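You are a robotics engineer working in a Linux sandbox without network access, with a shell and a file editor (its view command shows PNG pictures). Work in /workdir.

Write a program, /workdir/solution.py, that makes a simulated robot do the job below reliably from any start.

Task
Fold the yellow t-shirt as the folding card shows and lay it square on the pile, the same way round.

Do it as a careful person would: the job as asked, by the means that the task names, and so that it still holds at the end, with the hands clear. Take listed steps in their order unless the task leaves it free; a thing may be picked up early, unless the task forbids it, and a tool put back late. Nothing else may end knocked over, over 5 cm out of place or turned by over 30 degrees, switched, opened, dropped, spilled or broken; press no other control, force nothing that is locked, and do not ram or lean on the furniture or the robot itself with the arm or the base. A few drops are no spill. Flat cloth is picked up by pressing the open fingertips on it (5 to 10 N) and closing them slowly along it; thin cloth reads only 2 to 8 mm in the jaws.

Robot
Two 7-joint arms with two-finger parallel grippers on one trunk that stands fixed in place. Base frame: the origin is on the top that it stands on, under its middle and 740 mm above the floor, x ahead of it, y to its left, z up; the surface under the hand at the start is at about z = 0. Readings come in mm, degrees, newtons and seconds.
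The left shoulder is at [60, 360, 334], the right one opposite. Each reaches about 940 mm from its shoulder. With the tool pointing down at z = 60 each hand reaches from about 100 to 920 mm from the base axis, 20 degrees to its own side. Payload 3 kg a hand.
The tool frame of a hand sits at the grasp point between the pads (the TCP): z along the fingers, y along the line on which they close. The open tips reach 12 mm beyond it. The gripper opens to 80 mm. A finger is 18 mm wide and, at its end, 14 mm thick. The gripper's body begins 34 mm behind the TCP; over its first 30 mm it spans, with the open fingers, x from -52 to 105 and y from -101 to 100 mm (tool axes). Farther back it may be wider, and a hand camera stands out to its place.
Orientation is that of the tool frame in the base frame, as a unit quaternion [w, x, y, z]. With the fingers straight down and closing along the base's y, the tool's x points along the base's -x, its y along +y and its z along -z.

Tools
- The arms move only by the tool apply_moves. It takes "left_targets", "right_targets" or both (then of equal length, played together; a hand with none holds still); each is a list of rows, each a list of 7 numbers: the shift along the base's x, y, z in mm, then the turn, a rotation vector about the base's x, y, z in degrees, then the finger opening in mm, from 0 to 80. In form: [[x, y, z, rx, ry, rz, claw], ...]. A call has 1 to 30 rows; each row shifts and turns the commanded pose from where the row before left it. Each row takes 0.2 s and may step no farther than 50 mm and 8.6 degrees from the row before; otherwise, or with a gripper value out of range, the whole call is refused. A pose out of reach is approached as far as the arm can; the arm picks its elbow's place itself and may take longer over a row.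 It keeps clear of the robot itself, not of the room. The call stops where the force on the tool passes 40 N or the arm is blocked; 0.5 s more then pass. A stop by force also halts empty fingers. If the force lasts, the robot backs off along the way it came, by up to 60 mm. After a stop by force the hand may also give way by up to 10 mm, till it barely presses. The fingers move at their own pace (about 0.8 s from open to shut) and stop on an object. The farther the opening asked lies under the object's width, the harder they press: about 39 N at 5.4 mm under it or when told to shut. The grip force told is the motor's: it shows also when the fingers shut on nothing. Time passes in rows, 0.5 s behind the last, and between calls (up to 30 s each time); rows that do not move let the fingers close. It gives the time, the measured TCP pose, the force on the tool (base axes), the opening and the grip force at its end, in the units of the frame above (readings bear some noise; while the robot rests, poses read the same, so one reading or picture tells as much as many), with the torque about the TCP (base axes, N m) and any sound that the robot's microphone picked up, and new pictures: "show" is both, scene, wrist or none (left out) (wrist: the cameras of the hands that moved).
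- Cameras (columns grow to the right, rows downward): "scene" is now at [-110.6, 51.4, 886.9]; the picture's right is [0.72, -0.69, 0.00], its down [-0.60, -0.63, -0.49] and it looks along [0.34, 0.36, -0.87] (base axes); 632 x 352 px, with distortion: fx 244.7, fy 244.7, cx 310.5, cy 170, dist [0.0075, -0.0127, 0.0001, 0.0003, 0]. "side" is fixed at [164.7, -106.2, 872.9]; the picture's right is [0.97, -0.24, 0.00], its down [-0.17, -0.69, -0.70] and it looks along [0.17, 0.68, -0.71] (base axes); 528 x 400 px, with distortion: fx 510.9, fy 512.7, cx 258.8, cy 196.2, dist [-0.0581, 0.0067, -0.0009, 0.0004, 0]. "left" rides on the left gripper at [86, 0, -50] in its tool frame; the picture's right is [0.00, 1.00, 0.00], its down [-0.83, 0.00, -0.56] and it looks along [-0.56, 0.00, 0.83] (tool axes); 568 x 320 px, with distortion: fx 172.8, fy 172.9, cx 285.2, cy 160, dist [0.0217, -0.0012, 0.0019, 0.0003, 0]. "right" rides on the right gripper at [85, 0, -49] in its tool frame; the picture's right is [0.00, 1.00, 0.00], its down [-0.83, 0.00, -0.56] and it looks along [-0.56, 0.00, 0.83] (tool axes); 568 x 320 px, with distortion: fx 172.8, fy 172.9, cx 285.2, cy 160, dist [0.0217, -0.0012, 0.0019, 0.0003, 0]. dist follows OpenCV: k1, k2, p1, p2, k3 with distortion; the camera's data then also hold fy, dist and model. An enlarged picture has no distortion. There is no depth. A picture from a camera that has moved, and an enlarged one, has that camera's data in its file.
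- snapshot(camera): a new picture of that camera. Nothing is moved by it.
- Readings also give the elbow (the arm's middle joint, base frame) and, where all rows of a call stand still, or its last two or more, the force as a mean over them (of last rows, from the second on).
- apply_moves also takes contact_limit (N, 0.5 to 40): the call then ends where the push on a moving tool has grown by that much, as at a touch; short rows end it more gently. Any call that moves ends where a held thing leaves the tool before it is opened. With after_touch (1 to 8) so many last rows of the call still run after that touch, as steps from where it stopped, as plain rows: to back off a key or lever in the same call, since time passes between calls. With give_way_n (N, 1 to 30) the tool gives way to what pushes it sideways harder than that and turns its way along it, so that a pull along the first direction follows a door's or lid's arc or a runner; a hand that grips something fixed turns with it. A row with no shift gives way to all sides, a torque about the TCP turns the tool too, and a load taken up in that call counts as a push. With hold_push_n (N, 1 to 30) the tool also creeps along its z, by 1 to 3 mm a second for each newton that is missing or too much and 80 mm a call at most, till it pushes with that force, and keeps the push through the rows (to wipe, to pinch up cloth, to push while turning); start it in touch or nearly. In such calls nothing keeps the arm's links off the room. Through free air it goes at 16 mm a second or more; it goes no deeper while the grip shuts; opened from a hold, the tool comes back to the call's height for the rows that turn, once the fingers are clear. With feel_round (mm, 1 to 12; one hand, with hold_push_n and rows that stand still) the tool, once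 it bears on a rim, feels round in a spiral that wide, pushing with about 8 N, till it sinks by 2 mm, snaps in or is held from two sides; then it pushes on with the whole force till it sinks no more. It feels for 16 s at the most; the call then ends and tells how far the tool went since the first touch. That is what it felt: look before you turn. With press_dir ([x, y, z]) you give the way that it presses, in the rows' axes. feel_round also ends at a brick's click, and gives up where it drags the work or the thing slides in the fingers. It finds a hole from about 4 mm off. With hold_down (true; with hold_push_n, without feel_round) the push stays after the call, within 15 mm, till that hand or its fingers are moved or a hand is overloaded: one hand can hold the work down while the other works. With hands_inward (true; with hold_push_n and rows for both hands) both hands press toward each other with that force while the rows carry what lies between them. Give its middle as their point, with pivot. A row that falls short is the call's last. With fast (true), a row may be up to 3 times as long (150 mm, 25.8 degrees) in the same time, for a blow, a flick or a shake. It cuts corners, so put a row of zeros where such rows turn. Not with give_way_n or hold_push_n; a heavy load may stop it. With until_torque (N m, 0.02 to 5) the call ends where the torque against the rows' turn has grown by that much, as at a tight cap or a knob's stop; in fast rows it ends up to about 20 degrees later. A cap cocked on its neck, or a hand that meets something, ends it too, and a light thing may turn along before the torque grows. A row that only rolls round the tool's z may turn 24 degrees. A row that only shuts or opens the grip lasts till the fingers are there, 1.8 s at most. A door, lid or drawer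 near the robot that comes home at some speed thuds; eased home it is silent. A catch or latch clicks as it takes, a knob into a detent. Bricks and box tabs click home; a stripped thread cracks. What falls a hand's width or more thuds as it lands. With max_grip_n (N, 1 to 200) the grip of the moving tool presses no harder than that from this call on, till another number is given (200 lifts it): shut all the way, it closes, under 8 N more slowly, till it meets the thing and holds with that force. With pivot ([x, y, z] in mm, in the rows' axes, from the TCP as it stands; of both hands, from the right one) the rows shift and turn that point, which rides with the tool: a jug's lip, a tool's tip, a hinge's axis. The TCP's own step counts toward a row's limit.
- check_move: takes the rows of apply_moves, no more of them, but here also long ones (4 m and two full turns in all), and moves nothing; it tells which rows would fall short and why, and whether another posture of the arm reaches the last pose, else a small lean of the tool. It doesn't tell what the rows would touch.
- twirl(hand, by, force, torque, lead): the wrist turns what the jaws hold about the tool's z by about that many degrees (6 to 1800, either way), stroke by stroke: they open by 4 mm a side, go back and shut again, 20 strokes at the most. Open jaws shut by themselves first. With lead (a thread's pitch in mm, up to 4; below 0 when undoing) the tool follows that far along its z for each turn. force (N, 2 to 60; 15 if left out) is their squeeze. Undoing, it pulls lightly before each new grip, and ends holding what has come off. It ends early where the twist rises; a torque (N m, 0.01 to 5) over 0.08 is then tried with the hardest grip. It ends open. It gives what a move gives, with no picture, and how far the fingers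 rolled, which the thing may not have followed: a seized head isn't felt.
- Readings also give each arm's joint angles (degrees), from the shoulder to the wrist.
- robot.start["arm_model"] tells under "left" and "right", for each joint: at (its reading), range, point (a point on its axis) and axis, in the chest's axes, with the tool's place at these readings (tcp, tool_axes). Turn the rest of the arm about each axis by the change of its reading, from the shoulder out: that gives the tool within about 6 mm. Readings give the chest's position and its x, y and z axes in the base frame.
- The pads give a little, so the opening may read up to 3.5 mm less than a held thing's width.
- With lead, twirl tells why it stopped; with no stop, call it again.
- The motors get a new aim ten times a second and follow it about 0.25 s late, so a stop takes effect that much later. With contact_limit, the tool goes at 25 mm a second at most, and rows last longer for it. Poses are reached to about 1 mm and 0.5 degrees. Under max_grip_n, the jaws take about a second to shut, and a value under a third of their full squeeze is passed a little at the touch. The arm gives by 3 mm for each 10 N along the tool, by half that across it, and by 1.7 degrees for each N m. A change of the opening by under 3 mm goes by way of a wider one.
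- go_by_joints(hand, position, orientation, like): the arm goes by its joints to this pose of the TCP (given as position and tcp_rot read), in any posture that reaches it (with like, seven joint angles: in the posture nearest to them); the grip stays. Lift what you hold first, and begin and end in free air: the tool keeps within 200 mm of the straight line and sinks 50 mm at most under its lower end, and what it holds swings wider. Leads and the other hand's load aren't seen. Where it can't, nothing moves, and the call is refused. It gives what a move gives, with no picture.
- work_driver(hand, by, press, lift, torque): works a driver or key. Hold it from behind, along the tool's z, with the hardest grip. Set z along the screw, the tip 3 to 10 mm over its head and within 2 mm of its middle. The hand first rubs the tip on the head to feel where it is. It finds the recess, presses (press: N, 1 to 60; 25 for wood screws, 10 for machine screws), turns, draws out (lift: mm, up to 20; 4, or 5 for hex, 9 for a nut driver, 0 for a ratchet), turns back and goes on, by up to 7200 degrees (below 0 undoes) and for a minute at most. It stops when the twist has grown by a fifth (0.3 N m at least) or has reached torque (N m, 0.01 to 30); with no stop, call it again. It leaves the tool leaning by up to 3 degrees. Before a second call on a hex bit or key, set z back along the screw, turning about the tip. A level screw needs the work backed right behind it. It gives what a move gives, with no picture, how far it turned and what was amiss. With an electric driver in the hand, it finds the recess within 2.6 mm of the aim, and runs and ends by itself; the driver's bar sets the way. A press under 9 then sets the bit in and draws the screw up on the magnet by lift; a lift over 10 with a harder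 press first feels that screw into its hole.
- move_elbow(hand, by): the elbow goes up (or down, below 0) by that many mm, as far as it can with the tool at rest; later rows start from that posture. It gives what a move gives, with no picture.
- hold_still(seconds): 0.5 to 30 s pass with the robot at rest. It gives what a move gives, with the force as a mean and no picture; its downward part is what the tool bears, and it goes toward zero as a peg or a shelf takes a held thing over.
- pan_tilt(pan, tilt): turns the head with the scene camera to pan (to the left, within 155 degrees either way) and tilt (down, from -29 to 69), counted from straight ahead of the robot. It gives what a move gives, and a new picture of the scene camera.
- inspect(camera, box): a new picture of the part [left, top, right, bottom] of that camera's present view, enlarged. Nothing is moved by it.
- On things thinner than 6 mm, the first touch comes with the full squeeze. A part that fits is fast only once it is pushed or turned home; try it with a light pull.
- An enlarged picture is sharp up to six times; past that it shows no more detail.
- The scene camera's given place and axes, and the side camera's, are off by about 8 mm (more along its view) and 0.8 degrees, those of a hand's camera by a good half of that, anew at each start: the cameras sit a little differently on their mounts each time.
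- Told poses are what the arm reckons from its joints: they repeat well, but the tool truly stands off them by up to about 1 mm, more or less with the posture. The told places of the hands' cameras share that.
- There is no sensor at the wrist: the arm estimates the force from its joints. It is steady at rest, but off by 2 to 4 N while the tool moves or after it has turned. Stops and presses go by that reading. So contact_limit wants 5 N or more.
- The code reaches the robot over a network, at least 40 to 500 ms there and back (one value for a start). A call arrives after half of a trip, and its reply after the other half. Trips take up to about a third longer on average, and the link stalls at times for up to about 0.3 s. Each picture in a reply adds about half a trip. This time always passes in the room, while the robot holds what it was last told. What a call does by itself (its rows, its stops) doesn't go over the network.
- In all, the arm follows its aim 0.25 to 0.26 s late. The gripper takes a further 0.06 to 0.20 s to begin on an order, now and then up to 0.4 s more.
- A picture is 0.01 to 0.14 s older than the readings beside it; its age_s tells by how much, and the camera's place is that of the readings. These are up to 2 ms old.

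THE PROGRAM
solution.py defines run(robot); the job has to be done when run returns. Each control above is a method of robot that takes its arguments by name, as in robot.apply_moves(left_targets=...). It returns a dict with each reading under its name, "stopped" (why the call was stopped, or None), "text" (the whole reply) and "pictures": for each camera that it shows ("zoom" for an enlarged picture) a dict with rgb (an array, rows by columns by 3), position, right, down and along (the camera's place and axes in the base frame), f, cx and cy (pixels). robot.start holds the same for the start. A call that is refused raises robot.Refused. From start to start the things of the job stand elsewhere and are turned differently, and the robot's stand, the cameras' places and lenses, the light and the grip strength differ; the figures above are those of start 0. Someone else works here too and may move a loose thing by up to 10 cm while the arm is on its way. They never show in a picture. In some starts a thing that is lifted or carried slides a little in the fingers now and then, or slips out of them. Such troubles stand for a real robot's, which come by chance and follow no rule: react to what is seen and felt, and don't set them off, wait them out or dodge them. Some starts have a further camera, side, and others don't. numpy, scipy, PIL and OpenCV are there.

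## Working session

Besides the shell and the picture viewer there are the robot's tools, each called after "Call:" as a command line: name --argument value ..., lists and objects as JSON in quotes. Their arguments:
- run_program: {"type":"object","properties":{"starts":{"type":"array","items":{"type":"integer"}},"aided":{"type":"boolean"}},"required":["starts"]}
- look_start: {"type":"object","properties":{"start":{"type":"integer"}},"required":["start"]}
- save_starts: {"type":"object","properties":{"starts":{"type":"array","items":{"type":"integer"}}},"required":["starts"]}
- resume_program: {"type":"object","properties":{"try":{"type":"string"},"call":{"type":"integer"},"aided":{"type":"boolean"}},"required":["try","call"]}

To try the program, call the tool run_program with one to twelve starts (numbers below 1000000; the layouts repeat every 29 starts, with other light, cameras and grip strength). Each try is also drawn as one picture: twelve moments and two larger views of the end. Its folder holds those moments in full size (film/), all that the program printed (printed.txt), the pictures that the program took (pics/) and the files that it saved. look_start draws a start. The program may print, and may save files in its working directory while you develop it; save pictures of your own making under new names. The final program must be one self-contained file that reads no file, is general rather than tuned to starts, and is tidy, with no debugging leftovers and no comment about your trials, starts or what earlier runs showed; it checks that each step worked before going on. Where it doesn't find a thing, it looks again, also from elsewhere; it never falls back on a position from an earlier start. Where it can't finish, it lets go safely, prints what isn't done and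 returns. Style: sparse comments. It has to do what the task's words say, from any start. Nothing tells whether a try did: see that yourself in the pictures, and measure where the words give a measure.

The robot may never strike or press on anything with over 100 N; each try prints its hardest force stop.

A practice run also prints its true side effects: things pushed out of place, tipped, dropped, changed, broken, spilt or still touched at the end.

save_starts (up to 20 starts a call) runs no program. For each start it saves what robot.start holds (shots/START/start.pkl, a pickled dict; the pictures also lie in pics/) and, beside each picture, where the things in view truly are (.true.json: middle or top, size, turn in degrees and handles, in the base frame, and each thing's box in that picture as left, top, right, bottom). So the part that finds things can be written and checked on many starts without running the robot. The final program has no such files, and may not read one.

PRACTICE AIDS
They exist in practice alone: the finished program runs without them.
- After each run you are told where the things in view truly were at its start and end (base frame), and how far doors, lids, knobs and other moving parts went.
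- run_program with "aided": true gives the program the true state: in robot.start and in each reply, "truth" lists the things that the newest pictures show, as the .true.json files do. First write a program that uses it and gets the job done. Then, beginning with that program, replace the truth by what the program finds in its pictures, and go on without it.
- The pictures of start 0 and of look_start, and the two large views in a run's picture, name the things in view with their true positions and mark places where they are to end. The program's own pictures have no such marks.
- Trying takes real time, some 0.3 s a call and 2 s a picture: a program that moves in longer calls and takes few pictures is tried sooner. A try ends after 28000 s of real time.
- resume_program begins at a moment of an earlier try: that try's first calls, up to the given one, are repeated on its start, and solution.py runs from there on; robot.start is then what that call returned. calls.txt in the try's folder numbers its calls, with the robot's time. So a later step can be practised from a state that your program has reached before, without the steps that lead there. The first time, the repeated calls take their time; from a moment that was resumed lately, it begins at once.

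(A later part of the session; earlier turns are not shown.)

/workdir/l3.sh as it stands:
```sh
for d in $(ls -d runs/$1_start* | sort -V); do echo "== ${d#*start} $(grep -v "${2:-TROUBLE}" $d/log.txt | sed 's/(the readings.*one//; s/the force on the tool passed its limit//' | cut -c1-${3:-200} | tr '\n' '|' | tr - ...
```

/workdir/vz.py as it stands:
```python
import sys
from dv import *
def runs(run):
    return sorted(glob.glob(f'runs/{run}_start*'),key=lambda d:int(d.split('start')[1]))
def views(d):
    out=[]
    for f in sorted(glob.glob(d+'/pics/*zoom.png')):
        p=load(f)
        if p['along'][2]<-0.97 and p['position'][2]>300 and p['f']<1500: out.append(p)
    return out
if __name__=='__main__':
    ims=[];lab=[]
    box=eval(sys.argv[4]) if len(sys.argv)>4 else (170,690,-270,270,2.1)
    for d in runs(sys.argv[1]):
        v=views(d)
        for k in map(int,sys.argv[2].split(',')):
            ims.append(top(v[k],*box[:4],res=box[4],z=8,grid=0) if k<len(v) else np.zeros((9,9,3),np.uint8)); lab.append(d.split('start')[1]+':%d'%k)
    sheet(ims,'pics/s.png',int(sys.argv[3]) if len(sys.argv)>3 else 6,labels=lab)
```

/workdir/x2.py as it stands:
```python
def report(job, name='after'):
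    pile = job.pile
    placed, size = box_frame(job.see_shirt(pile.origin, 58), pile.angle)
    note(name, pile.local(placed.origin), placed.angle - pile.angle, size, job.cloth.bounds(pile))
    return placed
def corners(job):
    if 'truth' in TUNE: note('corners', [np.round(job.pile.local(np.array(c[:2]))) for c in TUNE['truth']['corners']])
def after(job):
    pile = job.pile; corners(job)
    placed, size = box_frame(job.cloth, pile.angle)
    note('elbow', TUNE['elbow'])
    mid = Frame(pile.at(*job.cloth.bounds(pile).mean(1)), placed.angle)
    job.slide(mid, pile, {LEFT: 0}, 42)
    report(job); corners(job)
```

Call:
run_program --starts '[1,9,6,14,19,27,4,3,17,10,13,22]' --aided true

```text
start 1: the program ran to its end; ended at 99 s after 51 calls; force stops 0; side effects: none; picture: runs/045_start1/film.png
truly, at the start (base frame, mm): yellow t-shirt middle [436.0, 301.0, 2.0], its own corners (two of the hem, then the upper outer ends) [[193.0, 450.0, 2.0], [217.0, 118.0, 2.0], [568.0, 57.0, 3.0], [533.0, 560.0, 3.0]], the middle of its top edge [638.0, 315.0, 2.0], 100% lying open; folded red t-shirt middle [249.0, 595.0, 31.0], turned -64.0 degrees; folded blue t-shirt middle [256.0, 601.0, 10.0], turned -67.0 degrees; small wire guard middle [350.0, -110.0, 77.0], turned -90.0 degrees; leaflet middle [689.0, -200.0, 133.0], turned -90.0 degrees; black thumb nut middle [436.0, -196.0, 70.0], turned -90.0 degrees; cracked propeller middle [350.0, -110.0, 40.0], turned -70.0 degrees; black thumb nut middle [264.0, -24.0, 70.0], turned -90.0 degrees; exhaust fan middle [350.0, -110.0, 37.0], turned -90.0 degrees; folding card middle [657.0, 755.0, 107.0], turned -91.0 degrees
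truly, at the end (base frame, mm): yellow t-shirt middle [533.0, 232.0, 8.0], its own corners (two of the hem, then the upper outer ends) [[310.0, 175.0, 21.0], [314.0, 267.0, 13.0], [624.0, 212.0, 8.0], [626.0, 252.0, 36.0]], the middle of its top edge [729.0, 240.0, 2.0], 55% lying open; black thumb nut middle [264.0, -24.0, 70.0], turned -90.0 degrees; spinner nut middle [350.0, -110.0, 61.0], turned -90.0 degrees; small wire guard middle [350.0, -110.0, 77.0], turned -90.0 degrees; cracked propeller middle [350.0, -110.0, 40.0], turned -70.0 degrees; exhaust fan middle [350.0, -110.0, 37.0], turned -90.0 degrees; folded red t-shirt middle [249.0, 595.0, 31.0], turned -64.0 degrees; folded blue t-shirt middle [256.0, 601.0, 10.0], turned -67.0 degrees; black thumb nut middle [436.0, -196.0, 70.0], turned -90.0 degrees
Not done: a pose is out of reach

start 9: the program ran to its end; ended at 116 s after 54 calls; force stops 0; side effects: none; picture: runs/045_start9/film.png
truly, at the start (base frame, mm): yellow t-shirt middle [436.0, 300.0, 2.0], its own corners (two of the hem, then the upper outer ends) [[193.0, 450.0, 2.0], [217.0, 118.0, 2.0], [568.0, 57.0, 3.0], [533.0, 560.0, 3.0]], the middle of its top edge [639.0, 315.0, 2.0], 100% lying open; folded red t-shirt middle [209.0, 610.0, 31.0], turned -78.0 degrees; folded blue t-shirt middle [220.0, 623.0, 10.0], turned -81.0 degrees; folding card middle [665.0, 731.0, 107.0], turned -99.0 degrees; small wire guard middle [350.0, -110.0, 77.0], turned -90.0 degrees; leaflet middle [689.0, -200.0, 133.0], turned -90.0 degrees; black thumb nut middle [436.0, -196.0, 70.0], turned -90.0 degrees; cracked propeller middle [350.0, -110.0, 40.0], turned -70.0 degrees; exhaust fan middle [350.0, -110.0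, 37.0], turned -90.0 degrees
truly, at the end (base frame, mm): yellow t-shirt middle [530.0, 235.0, 8.0], its own corners (two of the hem, then the upper outer ends) [[316.0, 205.0, 15.0], [313.0, 259.0, 13.0], [647.0, 234.0, 8.0], [624.0, 260.0, 40.0]], the middle of its top edge [717.0, 267.0, 2.0], 52% lying open; black thumb nut middle [264.0, -24.0, 70.0], turned -90.0 degrees; cracked propeller middle [350.0, -110.0, 40.0], turned -70.0 degrees; exhaust fan middle [350.0, -110.0, 37.0], turned -90.0 degrees; spinner nut middle [350.0, -110.0, 61.0], turned -90.0 degrees; small wire guard middle [350.0, -110.0, 77.0], turned -90.0 degrees; folded red t-shirt middle [209.0, 610.0, 31.0], turned -78.0 degrees; folded blue t-shirt middle [220.0, 623.0, 10.0], turned -81.0 degrees; black thumb nut middle [436.0, -196.0, 70.0], turned -90.0 degrees
Not done: a pose is out of reach

start 6: the program ran to its end; ended at 236 s after 104 calls; force stops 0; side effects: none; picture: runs/045_start6/film.png
truly, at the start (base frame, mm): yellow t-shirt middle [436.0, 201.0, 2.0], its own corners (two of the hem, then the upper outer ends) [[193.0, 350.0, 2.0], [217.0, 18.0, 2.0], [568.0, -43.0, 3.0], [533.0, 460.0, 3.0]], the middle of its top edge [638.0, 215.0, 2.0], 100% lying open; folded red t-shirt middle [250.0, 525.0, 31.0], turned -88.0 degrees; folding card middle [651.0, 646.0, 107.0], turned -93.0 degrees; folded blue t-shirt middle [260.0, 529.0, 10.0], turned -91.0 degrees; small wire guard middle [350.0, -210.0, 77.0], turned -90.0 degrees; spinner nut middle [350.0, -210.0, 61.0], turned -90.0 degrees; leaflet middle [689.0, -300.0, 133.0], turned -90.0 degrees; black thumb nut middle [436.0, -296.0, 70.0], turned -90.0 degrees; cracked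 propeller middle [350.0, -210.0, 40.0], turned -70.0 degrees; black thumb nut middle [264.0, -124.0, 70.0], turned -90.0 degrees; exhaust fan middle [350.0, -210.0, 37.0], turned -90.0 degrees
truly, at the end (base frame, mm): yellow t-shirt middle [244.0, 525.0, 51.0], its own corners (two of the hem, then the upper outer ends) [[324.0, 533.0, 51.0], [321.0, 453.0, 48.0], [281.0, 522.0, 63.0], [322.0, 546.0, 53.0]], the middle of its top edge [356.0, 533.0, 43.0], 32% lying open; black thumb nut middle [436.0, -296.0, 70.0], turned -90.0 degrees; folded red t-shirt middle [250.0, 525.0, 31.0], turned -88.0 degrees; folded blue t-shirt middle [260.0, 529.0, 10.0], turned -91.0 degrees; small wire guard middle [350.0, -210.0, 77.0], turned -90.0 degrees; scrap tray middle [472.0, -450.0, 13.0], turned -90.0 degrees; spinner nut middle [350.0, -210.0, 61.0], turned -90.0 degrees; new propeller middle [270.0, -435.0, 13.0], turned -93.0 degrees; cracked propeller middle [350.0, -210.0, 40.0], turned -70.0 degrees; exhaust fan middle [350.0, -210.0, 37.0], turned -90.0 degrees; leaflet middle [689.0, -300.0, 133.0], turned -90.0 degrees

start 14: the program ran to its end; ended at 198 s after 100 calls; force stops 0; side effects: none; picture: runs/045_start14/film.png
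truly, at the start (base frame, mm): yellow t-shirt middle [436.0, 200.0, 2.0], its own corners (two of the hem, then the upper outer ends) [[193.0, 350.0, 2.0], [217.0, 18.0, 2.0], [568.0, -43.0, 3.0], [533.0, 460.0, 3.0]], the middle of its top edge [639.0, 215.0, 2.0], 100% lying open; folded red t-shirt middle [241.0, 547.0, 31.0], turned -85.0 degrees; small wire guard middle [350.0, -210.0, 77.0], turned -90.0 degrees; folding card middle [689.0, 535.0, 107.0], turned -90.0 degrees; spinner nut middle [350.0, -210.0, 61.0], turned -90.0 degrees; folded blue t-shirt middle [253.0, 555.0, 10.0], turned -87.0 degrees; cracked propeller middle [350.0, -210.0, 40.0], turned -70.0 degrees; exhaust fan middle [350.0, -210.0, 37.0], turned -90.0 degrees; black thumb nut middle [436.0, -296.0, 70.0], turned -90.0 degrees
truly, at the end (base frame, mm): yellow t-shirt middle [227.0, 547.0, 54.0], its own corners (two of the hem, then the upper outer ends) [[300.0, 580.0, 50.0], [302.0, 532.0, 47.0], [247.0, 587.0, 61.0], [263.0, 522.0, 48.0]], the middle of its top edge [339.0, 555.0, 43.0], 28% lying open; black thumb nut middle [436.0, -296.0, 70.0], turned -90.0 degrees; folded red t-shirt middle [241.0, 547.0, 31.0], turned -85.0 degrees; folded blue t-shirt middle [253.0, 555.0, 10.0], turned -87.0 degrees; small wire guard middle [350.0, -210.0, 77.0], turned -90.0 degrees; scrap tray middle [472.0, -450.0, 13.0], turned -90.0 degrees; spinner nut middle [350.0, -210.0, 61.0], turned -90.0 degrees; new propeller middle [270.0, -435.0, 13.0], turned -93.0 degrees; cracked propeller middle [350.0, -210.0, 40.0], turned -70.0 degrees; exhaust fan middle [350.0, -210.0, 37.0], turned -90.0 degrees; leaflet middle [689.0, -300.0, 133.0], turned -90.0 degrees

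start 19: the program ran to its end; ended at 225 s after 99 calls; force stops 0; side effects: none; picture: runs/045_start19/film.png
truly, at the start (base frame, mm): yellow t-shirt middle [436.0, 201.0, 2.0], its own corners (two of the hem, then the upper outer ends) [[193.0, 350.0, 2.0], [217.0, 18.0, 2.0], [568.0, -43.0, 3.0], [533.0, 460.0, 3.0]], the middle of its top edge [638.0, 215.0, 2.0], 100% lying open; folded red t-shirt middle [214.0, 555.0, 31.0], turned -90.0 degrees; folded blue t-shirt middle [224.0, 557.0, 10.0], turned -93.0 degrees; folding card middle [652.0, 621.0, 107.0], turned -87.0 degrees; leaflet middle [689.0, -300.0, 133.0], turned -90.0 degrees; small wire guard middle [350.0, -210.0, 77.0], turned -90.0 degrees; black thumb nut middle [436.0, -296.0, 70.0], turned -90.0 degrees; cracked propeller middle [350.0, -210.0, 40.0], turned -70.0 degrees; exhaust fan middle [350.0, -210.0, 37.0], turned -90.0 degrees; black thumb nut middle [264.0, -124.0, 70.0], turned -90.0 degrees
truly, at the end (base frame, mm): yellow t-shirt middle [204.0, 558.0, 54.0], its own corners (two of the hem, then the upper outer ends) [[285.0, 583.0, 51.0], [290.0, 526.0, 48.0], [214.0, 587.0, 66.0], [224.0, 542.0, 46.0]], the middle of its top edge [310.0, 556.0, 45.0], 27% lying open; black thumb nut middle [436.0, -296.0, 70.0], turned -90.0 degrees; folded red t-shirt middle [214.0, 555.0, 31.0], turned -90.0 degrees; small wire guard middle [350.0, -210.0, 77.0], turned -90.0 degrees; folded blue t-shirt middle [224.0, 557.0, 10.0], turned -93.0 degrees; scrap tray middle [472.0, -450.0, 13.0], turned -90.0 degrees; spinner nut middle [350.0, -210.0, 61.0], turned -90.0 degrees; new propeller middle [270.0, -435.0, 13.0], turned -93.0 degrees;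 cracked propeller middle [350.0, -210.0, 40.0], turned -70.0 degrees; exhaust fan middle [350.0, -210.0, 37.0], turned -90.0 degrees; leaflet middle [689.0, -300.0, 133.0], turned -90.0 degrees

start 27: the program ran to its end; ended at 211 s after 102 calls; force stops 0; side effects: none; picture: runs/045_start27/film.png
truly, at the start (base frame, mm): yellow t-shirt middle [452.0, 175.0, 2.0], its own corners (two of the hem, then the upper outer ends) [[210.0, 326.0, 2.0], [232.0, -6.0, 2.0], [584.0, -68.0, 3.0], [549.0, 435.0, 3.0]], the middle of its top edge [654.0, 189.0, 2.0], 100% lying open; folding card middle [630.0, 644.0, 107.0], turned -99.0 degrees; folded red t-shirt middle [263.0, 511.0, 31.0], turned -95.0 degrees; folded blue t-shirt middle [273.0, 510.0, 10.0], turned -97.0 degrees; small wire guard middle [350.0, -210.0, 77.0], turned -90.0 degrees; cracked propeller middle [350.0, -210.0, 40.0], turned -70.0 degrees; exhaust fan middle [350.0, -210.0, 37.0], turned -90.0 degrees; black thumb nut middle [436.0, -296.0, 70.0], turned -90.0 degrees
truly, at the end (base frame, mm): yellow t-shirt middle [259.0, 514.0, 54.0], its own corners (two of the hem, then the upper outer ends) [[345.0, 531.0, 51.0], [345.0, 445.0, 45.0], [288.0, 541.0, 65.0], [283.0, 482.0, 49.0]], the middle of its top edge [368.0, 503.0, 43.0], 28% lying open; black thumb nut middle [436.0, -296.0, 70.0], turned -90.0 degrees; folded red t-shirt middle [263.0, 511.0, 31.0], turned -95.0 degrees; folded blue t-shirt middle [273.0, 510.0, 10.0], turned -97.0 degrees; small wire guard middle [350.0, -210.0, 77.0], turned -90.0 degrees; scrap tray middle [472.0, -450.0, 13.0], turned -90.0 degrees; spinner nut middle [350.0, -210.0, 61.0], turned -90.0 degrees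; new propeller middle [270.0, -435.0, 13.0], turned -93.0 degrees; cracked propeller middle [350.0, -210.0, 40.0], turned -70.0 degrees; exhaust fan middle [350.0, -210.0, 37.0], turned -90.0 degrees; leaflet middle [689.0, -300.0, 133.0], turned -90.0 degrees

start 4: the program ran to its end; ended at 211 s after 93 calls; force stops 0; side effects: none; picture: runs/045_start4/film.png
truly, at the start (base frame, mm): yellow t-shirt middle [436.0, 100.0, 2.0], its own corners (two of the hem, then the upper outer ends) [[193.0, 250.0, 2.0], [217.0, -82.0, 2.0], [568.0, -143.0, 3.0], [533.0, 360.0, 3.0]], the middle of its top edge [639.0, 115.0, 2.0], 100% lying open; folding card middle [662.0, 548.0, 107.0], turned -88.0 degrees; leaflet middle [689.0, -400.0, 133.0], turned -90.0 degrees; folded red t-shirt middle [292.0, 453.0, 31.0], turned -64.0 degrees; folded blue t-shirt middle [299.0, 459.0, 10.0], turned -67.0 degrees; small wire guard middle [350.0, -310.0, 77.0], turned -90.0 degrees; black thumb nut middle [436.0, -396.0, 70.0], turned -90.0 degrees; cracked propeller middle [350.0, -310.0, 40.0], turned -70.0 degrees; exhaust fan middle [350.0, -310.0, 37.0], turned -90.0 degrees
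truly, at the end (base frame, mm): yellow t-shirt middle [279.0, 452.0, 55.0], its own corners (two of the hem, then the upper outer ends) [[346.0, 513.0, 51.0], [375.0, 452.0, 55.0], [303.0, 472.0, 67.0], [321.0, 438.0, 47.0]], the middle of its top edge [380.0, 479.0, 44.0], 26% lying open; black thumb nut middle [436.0, -396.0, 70.0], turned -90.0 degrees; small wire guard middle [350.0, -310.0, 77.0], turned -90.0 degrees; folded red t-shirt middle [292.0, 453.0, 31.0], turned -64.0 degrees; cracked propeller middle [350.0, -310.0, 40.0], turned -70.0 degrees; exhaust fan middle [350.0, -310.0, 37.0], turned -90.0 degrees; folded blue t-shirt middle [299.0, 459.0, 10.0], turned -67.0 degrees; black thumb nut middle [264.0, -224.0, 70.0], turned -90.0 degrees; scrap tray middle [472.0, -550.0, 13.0], turned -90.0 degrees; new propeller middle [270.0, -535.0, 13.0], turned -93.0 degrees; leaflet middle [689.0, -400.0, 133.0], turned -90.0 degrees

start 3: the program ran to its end; ended at 190 s after 91 calls; force stops 0; side effects: none; picture: runs/045_start3/film.png
truly, at the start (base frame, mm): yellow t-shirt middle [436.0, -100.0, 2.0], its own corners (two of the hem, then the upper outer ends) [[193.0, 50.0, 2.0], [217.0, -282.0, 2.0], [568.0, -343.0, 3.0], [533.0, 160.0, 3.0]], the middle of its top edge [639.0, -85.0, 2.0], 100% lying open; folding card middle [657.0, 332.0, 107.0], turned -94.0 degrees; small wire guard middle [350.0, -510.0, 77.0], turned -90.0 degrees; spinner nut middle [350.0, -510.0, 61.0], turned -90.0 degrees; black thumb nut middle [264.0, -424.0, 70.0], turned -90.0 degrees; cracked propeller middle [350.0, -510.0, 40.0], turned -70.0 degrees; exhaust fan middle [350.0, -510.0, 37.0], turned -90.0 degrees; black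 thumb nut middle [436.0, -596.0, 70.0], turned -90.0 degrees; leaflet middle [689.0, -600.0, 133.0], turned -90.0 degrees; folded red t-shirt middle [273.0, 223.0, 31.0], turned -96.0 degrees
truly, at the end (base frame, mm): yellow t-shirt middle [253.0, 225.0, 56.0], its own corners (two of the hem, then the upper outer ends) [[343.0, 252.0, 50.0], [334.0, 154.0, 53.0], [285.0, 234.0, 46.0], [266.0, 197.0, 67.0]], the middle of its top edge [359.0, 230.0, 43.0], 26% lying open; small wire guard middle [350.0, -510.0, 77.0], turned -90.0 degrees; spinner nut middle [350.0, -510.0, 61.0], turned -90.0 degrees; black thumb nut middle [264.0, -424.0, 70.0], turned -90.0 degrees; black thumb nut middle [436.0, -596.0, 70.0], turned -90.0 degrees; folded red t-shirt middle [273.0, 223.0, 31.0], turned -96.0 degrees; cracked propeller middle [350.0, -510.0, 40.0], turned -70.0 degrees; exhaust fan middle [350.0, -510.0, 37.0], turned -90.0 degrees; folded blue t-shirt middle [283.0, 221.0, 10.0], turned -98.0 degrees

start 17: the program ran to its end; ended at 198 s after 97 calls; force stops 0; side effects: none; picture: runs/045_start17/film.png
truly, at the start (base frame, mm): yellow t-shirt middle [436.0, -99.0, 2.0], its own corners (two of the hem, then the upper outer ends) [[193.0, 50.0, 2.0], [217.0, -282.0, 2.0], [568.0, -343.0, 3.0], [533.0, 160.0, 3.0]], the middle of its top edge [639.0, -85.0, 2.0], 100% lying open; small wire guard middle [350.0, -510.0, 77.0], turned -90.0 degrees; black thumb nut middle [436.0, -596.0, 70.0], turned -90.0 degrees; spinner nut middle [350.0, -510.0, 61.0], turned -90.0 degrees; cracked propeller middle [350.0, -510.0, 40.0], turned -70.0 degrees; exhaust fan middle [350.0, -510.0, 37.0], turned -90.0 degrees; leaflet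 middle [689.0, -600.0, 133.0], turned -90.0 degrees; black thumb nut middle [264.0, -424.0, 70.0], turned -90.0 degrees; folding card middle [627.0, 349.0, 107.0], turned -85.0 degrees; scrap tray middle [472.0, -750.0, 13.0], turned -90.0 degrees
truly, at the end (base frame, mm): yellow t-shirt middle [256.0, 195.0, 56.0], its own corners (two of the hem, then the upper outer ends) [[335.0, 226.0, 50.0], [344.0, 156.0, 52.0], [290.0, 212.0, 47.0], [283.0, 179.0, 64.0]], the middle of its top edge [365.0, 198.0, 43.0], 27% lying open; small wire guard middle [350.0, -510.0, 77.0], turned -90.0 degrees; spinner nut middle [350.0, -510.0, 61.0], turned -90.0 degrees; black thumb nut middle [264.0, -424.0, 70.0], turned -90.0 degrees; black thumb nut middle [436.0, -596.0, 70.0], turned -90.0 degrees; folded red t-shirt middle [270.0, 189.0, 31.0], turned -90.0 degrees; cracked propeller middle [350.0, -510.0, 40.0], turned -70.0 degrees; exhaust fan middle [350.0, -510.0, 37.0], turned -90.0 degrees; folded blue t-shirt middle [280.0, 192.0, 10.0], turned -93.0 degrees

start 10: the program ran to its end; ended at 215 s after 93 calls; force stops 0; side effects: none; picture: runs/045_start10/film.png
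truly, at the start (base frame, mm): yellow t-shirt middle [436.0, 0.0, 2.0], its own corners (two of the hem, then the upper outer ends) [[193.0, 150.0, 2.0], [217.0, -182.0, 2.0], [568.0, -243.0, 3.0], [533.0, 260.0, 3.0]], the middle of its top edge [639.0, 15.0, 2.0], 100% lying open; folding card middle [664.0, 400.0, 107.0], turned -98.0 degrees; small wire guard middle [350.0, -410.0, 77.0], turned -90.0 degrees; black thumb nut middle [264.0, -324.0, 70.0], turned -90.0 degrees; spinner nut middle [350.0, -410.0, 61.0], turned -90.0 degrees; cracked propeller middle [350.0, -410.0, 40.0], turned -70.0 degrees; exhaust fan middle [350.0, -410.0, 37.0], turned -90.0 degrees; black thumb nut middle [436.0, -496.0, 70.0], turned -90.0 degrees; folded red t-shirt middle [335.0, 371.0, 31.0], turned -100.0 degrees; folded blue t-shirt middle [345.0, 368.0, 10.0], turned -102.0 degrees; leaflet middle [689.0, -500.0, 133.0], turned -90.0 degrees
truly, at the end (base frame, mm): yellow t-shirt middle [328.0, 369.0, 55.0], its own corners (two of the hem, then the upper outer ends) [[419.0, 392.0, 50.0], [416.0, 336.0, 47.0], [355.0, 377.0, 63.0], [352.0, 339.0, 48.0]], the middle of its top edge [430.0, 373.0, 49.0], 27% lying open; small wire guard middle [350.0, -410.0, 77.0], turned -90.0 degrees; black thumb nut middle [436.0, -496.0, 70.0], turned -90.0 degrees; cracked propeller middle [350.0, -410.0, 40.0], turned -70.0 degrees; exhaust fan middle [350.0, -410.0, 37.0], turned -90.0 degrees; black thumb nut middle [264.0, -324.0, 70.0], turned -90.0 degrees; folded red t-shirt middle [335.0, 371.0, 31.0], turned -100.0 degrees; folded blue t-shirt middle [345.0, 368.0, 10.0], turned -102.0 degrees; folding card middle [664.0, 400.0, 107.0], turned -98.0 degrees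; leaflet middle [689.0, -500.0, 133.0], turned -90.0 degrees

start 13: the program ran to its end; ended at 194 s after 92 calls; force stops 0; side effects: none; picture: runs/045_start13/film.png
truly, at the start (base frame, mm): yellow t-shirt middle [436.0, 0.0, 2.0], its own corners (two of the hem, then the upper outer ends) [[193.0, 150.0, 2.0], [217.0, -182.0, 2.0], [568.0, -243.0, 3.0], [533.0, 260.0, 3.0]], the middle of its top edge [639.0, 15.0, 2.0], 100% lying open; folding card middle [668.0, 418.0, 107.0], turned -96.0 degrees; leaflet middle [689.0, -500.0, 133.0], turned -90.0 degrees; small wire guard middle [350.0, -410.0, 77.0], turned -90.0 degrees; black thumb nut middle [436.0, -496.0, 70.0], turned -90.0 degrees; cracked propeller middle [350.0, -410.0, 40.0], turned -70.0 degrees; exhaust fan middle [350.0, -410.0, 37.0], turned -90.0 degrees; folded red t-shirt middle [351.0, 371.0, 31.0], turned -88.0 degrees; black thumb nut middle [264.0, -324.0, 70.0], turned -90.0 degrees; folded blue t-shirt middle [361.0, 376.0, 10.0], turned -91.0 degrees
truly, at the end (base frame, mm): yellow t-shirt middle [350.0, 372.0, 56.0], its own corners (two of the hem, then the upper outer ends) [[435.0, 437.0, 50.0], [428.0, 354.0, 47.0], [376.0, 381.0, 65.0], [384.0, 356.0, 47.0]], the middle of its top edge [452.0, 371.0, 45.0], 27% lying open; small wire guard middle [350.0, -410.0, 77.0], turned -90.0 degrees; black thumb nut middle [436.0, -496.0, 70.0], turned -90.0 degrees; cracked propeller middle [350.0, -410.0, 40.0], turned -70.0 degrees; exhaust fan middle [350.0, -410.0, 37.0], turned -90.0 degrees; black thumb nut middle [264.0, -324.0, 70.0], turned -90.0 degrees; folded red t-shirt middle [351.0, 371.0, 31.0], turned -88.0 degrees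; folded blue t-shirt middle [361.0, 376.0, 10.0], turned -91.0 degrees; folding card middle [668.0, 418.0, 107.0], turned -96.0 degrees; leaflet middle [689.0, -500.0, 133.0], turned -90.0 degrees

start 22: the program ran to its end; ended at 184 s after 93 calls; force stops 0; side effects: none; picture: runs/045_start22/film.png
truly, at the start (base frame, mm): yellow t-shirt middle [436.0, 0.0, 2.0], its own corners (two of the hem, then the upper outer ends) [[193.0, 150.0, 2.0], [217.0, -182.0, 2.0], [568.0, -243.0, 3.0], [533.0, 260.0, 3.0]], the middle of its top edge [639.0, 15.0, 2.0], 100% lying open; folding card middle [652.0, 431.0, 107.0], turned -81.0 degrees; leaflet middle [689.0, -500.0, 133.0], turned -90.0 degrees; small wire guard middle [350.0, -410.0, 77.0], turned -90.0 degrees; black thumb nut middle [436.0, -496.0, 70.0], turned -90.0 degrees; cracked propeller middle [350.0, -410.0, 40.0], turned -70.0 degrees; exhaust fan middle [350.0, -410.0, 37.0], turned -90.0 degrees; black thumb nut middle [264.0, -324.0, 70.0], turned -90.0 degrees; folded red t-shirt middle [341.0, 397.0, 31.0], turned -67.0 degrees; folded blue t-shirt middle [348.0, 404.0, 10.0], turned -69.0 degrees
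truly, at the end (base frame, mm): yellow t-shirt middle [326.0, 395.0, 55.0], its own corners (two of the hem, then the upper outer ends) [[390.0, 458.0, 51.0], [406.0, 406.0, 48.0], [368.0, 418.0, 67.0], [365.0, 388.0, 47.0]], the middle of its top edge [428.0, 431.0, 44.0], 27% lying open; small wire guard middle [350.0, -410.0, 77.0], turned -90.0 degrees; black thumb nut middle [436.0, -496.0, 70.0], turned -90.0 degrees; cracked propeller middle [350.0, -410.0, 40.0], turned -70.0 degrees; exhaust fan middle [350.0, -410.0, 37.0], turned -90.0 degrees; black thumb nut middle [264.0, -324.0, 70.0], turned -90.0 degrees; folded red t-shirt middle [341.0, 397.0, 31.0], turned -67.0 degrees; folded blue t-shirt middle [348.0, 404.0, 10.0], turned -69.0 degrees; folding card middle [652.0, 431.0, 107.0], turned -81.0 degrees; leaflet middle [689.0, -500.0, 133.0], turned -90.0 degrees
```

```bash
cd /workdir && sh l3.sh 045 'mount\|spread\|^pile\|top 8.0\|ready\|half\|lower' 260; python vs.py 045 6,14,19,27,4,3,17,10,13,22 packet,bundle,placed 6 250
```

```text
== 1  shut [3.5 3.1]|top 33|shut [3.9 3.7]|top 37|strip [463 269] 0.7 432 185 [[182 188 188 182 180]]|top 37|slid [-3.2 3.8] 1 423 187 [[186 189 186 183 179]]|back 42|!! [left hand out of reach, approached as far as the arm can: row 4 (row 4: the arm would meet the robot's body; short by 9 mm and 0 degrees)] [[327 304 74] [90 -20 -92 167 -46 33 -47]] [[323 150 66] [61 29 2 122 -5.8 28 -22]]|TROUBLE a pose is out of reach|
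== 3  shut [5.1 3.2]|top 30|shut [4.1 4.3]|top 41|strip [469 -111] 4.1 435 185 [[185 186 185 182 181]]|back -3.4|shut [6.5 5.1]|top 40|packet [564 -104] 4.3 230 185 [[230 187]]|shut [9.7 10.3]|top 41|bundle [446 -108] 189 [207 184] [[207 187]]|top 41|top 38|shut [7.6]|top 95|placed [-8.2 -3.4] -1.6 [209 192] [[-114 96] [-99 95]]|corners [[-112 -96] [76 -99] [90 87] [-81 90]] elbow 377|
== 4  shut [4.3 3.4]|top 31|shut [3.8 4.1]|top 41|strip [469 104] -0.4 437 186 [[186 191 189 185 182]]|back -2.2|shut [3.6 4.7]|top 46|packet [564 100] -0.9 238 185 [[238 186]]|shut [8.1 9.4]|top 57|bundle [455 99] 177 [194 185] [[194 187]]|top 57|top 57|shut [7.9]|top 93|placed [-2.2 -0.6] -9.3 [209 188] [[-116 109] [-102 102]]|corners [[-60 111] [-120 -73] [71 -106] [105 79]] elbow 440|
== 6  shut [4.9 3.5]|top 31|shut [3.1 4.2]|top 45|strip [458 191] -0.8 435 187 [[183 188 188 183 182]]|top 44|slid [-3.1 11.1] 0.5 425 187 [[186 191 185 185 183]]|back 0.6|shut [3.5 4.5]|top 45|packet [567 136] 2.9 235 184 [[235 185]]|shut [10.5 18.2]|top 46|bundle [439 102] 186 [219 215] [[219 237]]|top 46|top 40|shut [4.5]|top 83|placed [0.6 -0.9] -3.1 [223 211] [[-115 113] [-113 107]]|corners [[-112 -85] [82 -108] [98 114] [-82 104]] elbow 598|
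== 9  shut [4.2 2.9]|top 32|shut [3.8 4.1]|top 41|strip [465 272] -0.5 436 184 [[180 188 186 183 183]]|top 40|slid [-7.1 9.8] 2.7 418 185 [[180 186 185 186 186]]|back 38|!! [left hand out of reach, approached as far as the arm can: row 5 (row 5: the arm would meet the robot's body; short by 24 mm and 8 degrees)] [[322 303 65] [98 -20 -99 166 -46 34 -46]] [[324 156 41] [60 33 2.2 120 -6.7 26 -21]]|TROUBLE a pose is out of reach|
== 10  shut [4.3 4.7]|top 25|shut [3.5 3.9]|top 35|strip [449 23] 0 435 185 [[182 188 189 182 186]]|back -24|shut [7 6.2]|top 40|packet [544 22] -1.2 231 183 [[231 184]]|shut [13.3 11.3]|top 45|bundle [427 24] 177 [205 182] [[205 186]]|top 45|top 38|shut [6.6]|top 88|placed [4.2 -9.1] -0.6 [204 188] [[-98 106] [-104 88]]|corners [[-85 -106] [108 -95] [91 85] [-93 90]] elbow 406|
== 13  shut [2.9 3.4]|top 32|shut [3.4 4.2]|top 40|strip [448 23] 2.5 421 187 [[183 189 188 182 188]]|back -32|shut [4.7 3.9]|top 49|packet [544 28] 1.6 229 184 [[229 186]]|shut [11.4 19.2]|top 51|bundle [428 20] 181 [188 179] [[188 183]]|top 51|top 54|shut [8.1]|top 87|placed [4.8 -2.7] -1 [205 190] [[-98 107] [-99 97]]|corners [[-82 93] [-96 -93] [92 -100] [85 96]] elbow 433|
== 14  shut [3.6 3.6]|top 31|shut [2.2 3.9]|top 45|strip [461 193] 0.4 433 186 [[188 188 187 185 185]]|top 42|slid [-3.6 12] 0.8 423 186 [[185 189 183 183 185]]|back -2.2|shut [7.1 3.6]|top 43|packet [565 140] 4.3 236 184 [[236 186]]|shut [12.3 11.6]|top 57|bundle [457 130] 181 [195 186] [[195 190]]|top 57|top 38|shut [8.3]|top 79|placed [-0.6 -0.8] 0.3 [215 194] [[-108 107] [-98 98]]|corners [[-97 99] [-96 -96] [99 -87] [91 97]] elbow 600|
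== 17  shut [4.5 3.9]|top 37|shut [4.2 4.2]|top 49|strip [466 -105] 5.4 435 187 [[184 191 190 184 183]]|back -6.6|shut [3.6 4.8]|top 50|packet [561 -97] 6 234 185 [[234 188]]|shut [28 19.5]|shut [8.7]|top 40|bundle [444 -108] 189 [209 185] [[209 190]]|top 40|top 36|shut [8.1]|top 96|placed [-2.1 2.5] -0.9 [213 188] [[-109 105] [-92 98]]|corners [[-80 100] [-109 -93] [89 -83] [98 90]] elbow 372|
== 19  shut [3.2 4.4]|top 33|shut [2.5 4.2]|top 44|strip [462 189] 1 430 191 [[185 195 194 188 181]]|top 43|slid [0 5.9] 0.3 422 190 [[185 194 192 188 180]]|back -1.7|shut [4.9 5.5]|top 43|packet [569 133] 3.6 234 189 [[234 194]]|shut [18.2 14.3]|top 52|bundle [462 125] 180 [191 191] [[191 197]]|top 52|top 37|shut [8.5]|top 83|placed [-0 -2.1] -0.4 [206 198] [[-104 104] [-103 99]]|corners [[-86 102] [-100 -98] [90 -99] [90 92]] elbow 599|
== 22  shut [3.4 3.4]|top 37|shut [4.2 3.4]|top 42|strip [447 22] -0.2 435 184 [[177 185 188 180 187]]|back -25|shut [4.8 4.2]|top 42|packet [539 21] -0.3 238 186 [[238 187]]|shut [8.4 8.9]|top 52|bundle [429 16.3] 174 [197 183] [[197 186]]|top 52|top 37|shut [9.9]|top 81|placed [-4 2.1] 0.4 [212 187] [[-110 102] [-93 98]]|corners [[-104 93] [-105 -94] [100 -75] [85 97]] elbow 402|
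== 27  shut [3.2 4.1]|top 31|shut [4.1 4.1]|top 40|strip [480 168] 3.5 427 189 [[185 192 192 186 185]]|top 39|slid [3.4 5.5] -0.2 418 187 [[186 194 192 186 184]]|back -29|shut [3.8 4.3]|top 43|packet [556 114] 1.8 234 186 [[234 193]]|shut [8.1 8.6]|top 56|bundle [441 110] 183 [193 180] [[193 187]]|top 56|top 61|shut [9.2]|top 78|placed [4.6 -3.4] -1.7 [209 199] [[-101 109] [-107 97]]|corners [[-97 -95] [89 -114] [101 93] [-81 95]] elbow 450|
```

View /workdir/pics/s.png

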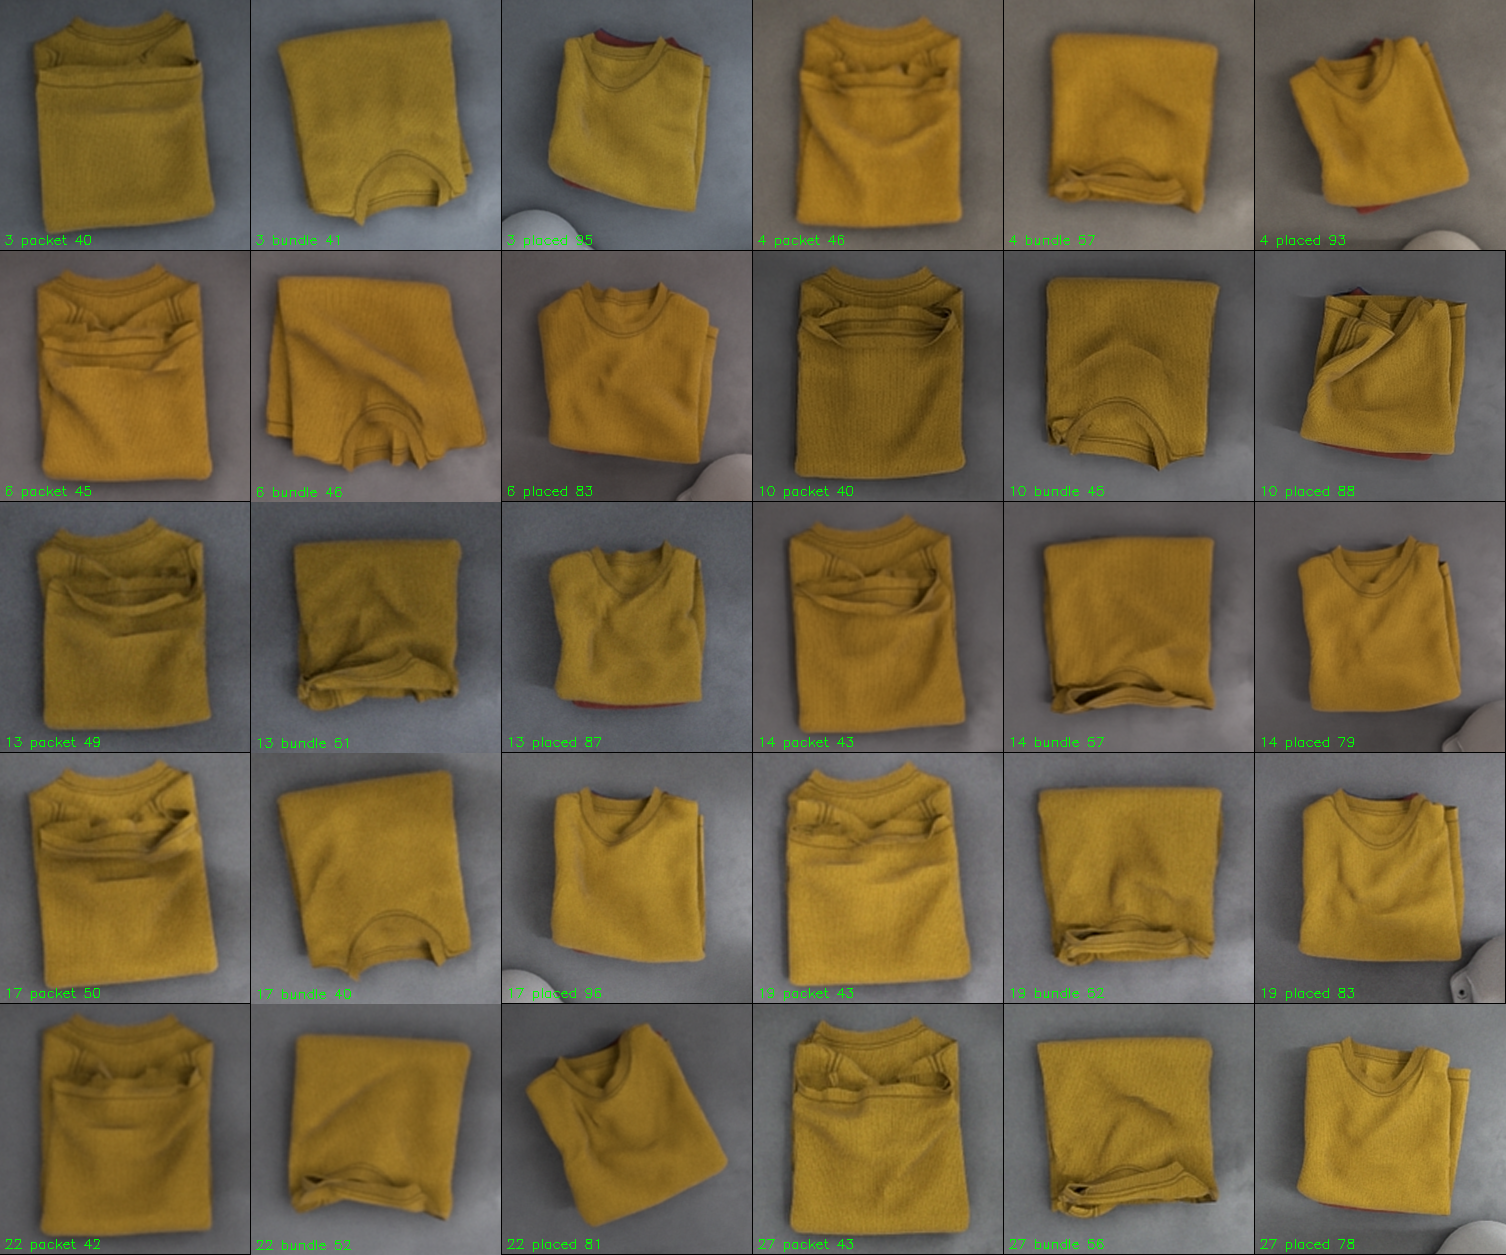

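```bash
cd /workdir && grep -h ready runs/045_start*/log.txt | cut -c1-90; python vs.py 045 14,19,27,4,3,17,10,13,22 ready,placed 6 250
```

```text
ready [4.0 1.2] 1.5 [205 185] [[205 188]] alpha 132
ready [-2.2 0.3] 0.8 [188 177] [[188 182]] alpha 119
ready [8.4 4.0] -1.1 [216 187] [[216 191]] alpha 126
ready [-2.2 2.4] -1.0 [216 188] [[216 189]] alpha 89
ready [9.8 -0.2] 2.3 [210 192] [[210 197]] alpha 131
ready [8.2 -2.2] -0.3 [209 183] [[209 189]] alpha 99
ready [-0.8 0.1] 1.2 [195 183] [[195 189]] alpha 136
ready [2.3 -2.6] 1.3 [209 185] [[209 187]] alpha 95
ready [2.5 -1.4] -0.8 [196 187] [[196 189]] alpha 103
ready [-4.0 1.0] 0.2 [219 216] [[219 239]] alpha 130
```

View /workdir/pics/s.png

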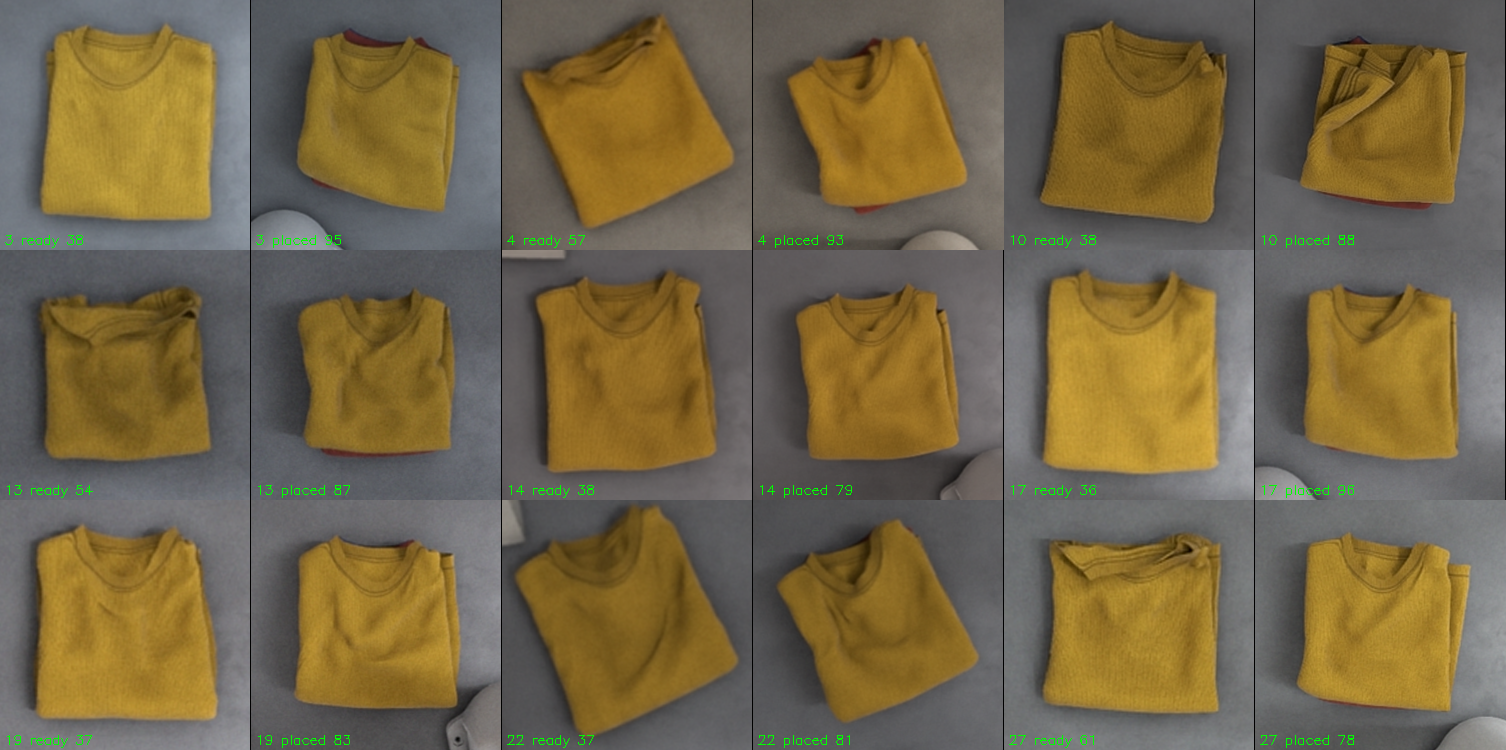

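```bash
cd /workdir && grep -n "^def \|^# " e1[0-8].py e[5-9].py lib[3-5].py x1.py x2.py | cut -c1-150 | head -70; ls runs | sed 's/_start.*//' | uniq -c | tr '\n' ' '; grep -n "" runs/045_start14/calls.txt | sed -n '55,100p' | cut -c1-70 | tr '\n' ';'
```

```text
e10.py:2:def run(robot):
e11.py:2:def cross(a, b): return a[0] * b[1] - a[1] * b[0]
e11.py:4:def topflip(b, lane, xn=300):
e11.py:15:def frame(t):
e11.py:20:def sides2(b, t, lane):
e11.py:38:def box(b, U, V, z=10):
e11.py:44:def outline(b, h, z):
e11.py:53:def arc(b, A, D, pts, rel=70):
e11.py:60:def run(robot):
e12.py:3:def run(robot):
e13.py:2:def run(robot):
e14.py:4:def one(b, h, e, n, name, depth, yaw0=0):
e14.py:19:def run(robot):
e15.py:2:def run(robot):
e16.py:2:def run(robot):
e17.py:2:def run(robot):
e18.py:2:def run(robot):
e5.py:2:def run(robot):
e6.py:2:def fold(b, A, B, c, zend=24, k=0.95, rel=36):
e6.py:22:def run(robot):
e7.py:2:def run(robot):
e8.py:3:def W(u, v): return O + u * U + v * V0
e8.py:4:def N(a): return np.cos(np.radians(a)) * U + np.sin(np.radians(a)) * V0
e8.py:6:def firm(b, G):
e8.py:15:def hemflip(b, mode, path, lean):
e8.py:31:def sideflip(b, tilt, fold):
e8.py:51:def topflip(b, v, yaw, slack):
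e8.py:62:def run(robot):
e9.py:2:def run(robot):
lib3.py:4:def quat(R):
lib3.py:6:def jump(b, h, p, yaw=0, lean=(0, 0, 0)):
lib3.py:15:def park(b, hands=H):
lib3.py:26:def peek(b, tag, h='left', y=0, x=500):
lib3.py:36:def pinch2(b, G):
lib3.py:55:def sides(b):
lib3.py:73:def outline(b, h='right'):
lib4.py:3:def cross(a, b): return a[0] * b[1] - a[1] * b[0]
lib4.py:5:def outline(b, h, z):
lib4.py:14:def see(b, tag, x, y, z, h='left'):
lib4.py:24:def box(P, U, V):
lib4.py:30:def arc(b, A, D, pts, rel=70):
lib4.py:36:def sideflip(b, lane, x0, top, drop, zr=(26, 30)):
lib5.py:2:def pinch3(b, G, push=9):
lib5.py:18:def firm(b, G):
lib5.py:26:def nearfar(b, pl, pr):
lib5.py:29:def away(b):
lib5.py:33:def flip5(b, lane, x0, c):
lib5.py:52:def edge(P, U, V, us, hi):
lib5.py:56:def frame(P, ang=0):
lib5.py:65:def flip6(b, lane, x0, c):
lib5.py:84:def second(b, P, style, wd=186):
lib5.py:105:def flip7(b, lane, x0, c):
lib5.py:131:def halve(b, P, shift=150, end=0):
lib5.py:144:def rect(P, near):
lib5.py:150:def hemfold(b, P, reach, lean):
lib5.py:163:def thick(b, e, n, yaw, depth, lean=4, out=8):
lib5.py:167:def twist(b, m, y0, y1, to=None):
x1.py:3:def setup(job):
x1.py:5:def report(job):
x1.py:9:def after(job):
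x2.py:1:def report(job, name='after'):
x2.py:6:def corners(job):
x2.py:8:def after(job):
      1 002       1 005       1 006       2 007      12 008       8 009       1 011      12 012      12 013      12 014      12 015      12 016      12 017      12 018      12 019      12 020      12 021      12 022      12 023      12 024       3 025       1 026      12 027       1 028      12 029       1 030       1 031      12 032       1 033       1 034       1 035      12 036      12 037       1 038       1 039       1 040       1 041      12 042       1 043       1 044      12 045 55:55 110.9 s apply_moves;56:56 112.6 s apply_moves;57:57 115.5 s go_by_joints;58:58 117.3 s apply_moves;59:59 120.4 s go_by_joints;60:60 120.5 s inspect;61:61 123.8 s go_by_joints;62:62 126.8 s go_by_joints;63:63 129.4 s apply_moves;64:64 130.4 s apply_moves;65:65 131.4 s apply_moves;66:66 132.4 s apply_moves;67:67 133.4 s apply_moves;68:68 134.4 s apply_moves;69:69 136.1 s apply_moves;70:70 141.4 s apply_moves;71:71 142.8 s apply_moves;72:72 144.2 s apply_moves;73:73 146.7 s apply_moves;74:74 149.4 s go_by_joints;75:75 150.8 s apply_moves;76:76 153.9 s go_by_joints;77:77 153.9 s inspect;78:78 156.5 s go_by_joints;79:79 156.6 s inspect;80:80 159.8 s go_by_joints;81:81 161.3 s apply_moves;82:82 162.8 s apply_moves;83:83 168.2 s apply_moves;84:84 169.2 s apply_moves;85:85 170.7 s apply_moves;86:86 176.2 s go_by_joints;87:87 176.3 s inspect;88:88 178.9 s go_by_joints;89:89 180.5 s apply_moves;90:90 181.5 s apply_moves;91:91 182.5 s apply_moves;92:92 184.1 s apply_moves;93:93 189.9 s apply_moves;94:94 190.8 s apply_moves;95:95 192.4 s apply_moves;96:96 193.4 s apply_moves;97:97 194.8 s apply_moves;98:98 196.2 s apply_moves;99:99 198.3 s go_by_joints;100:100 198.4 s inspect;
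```

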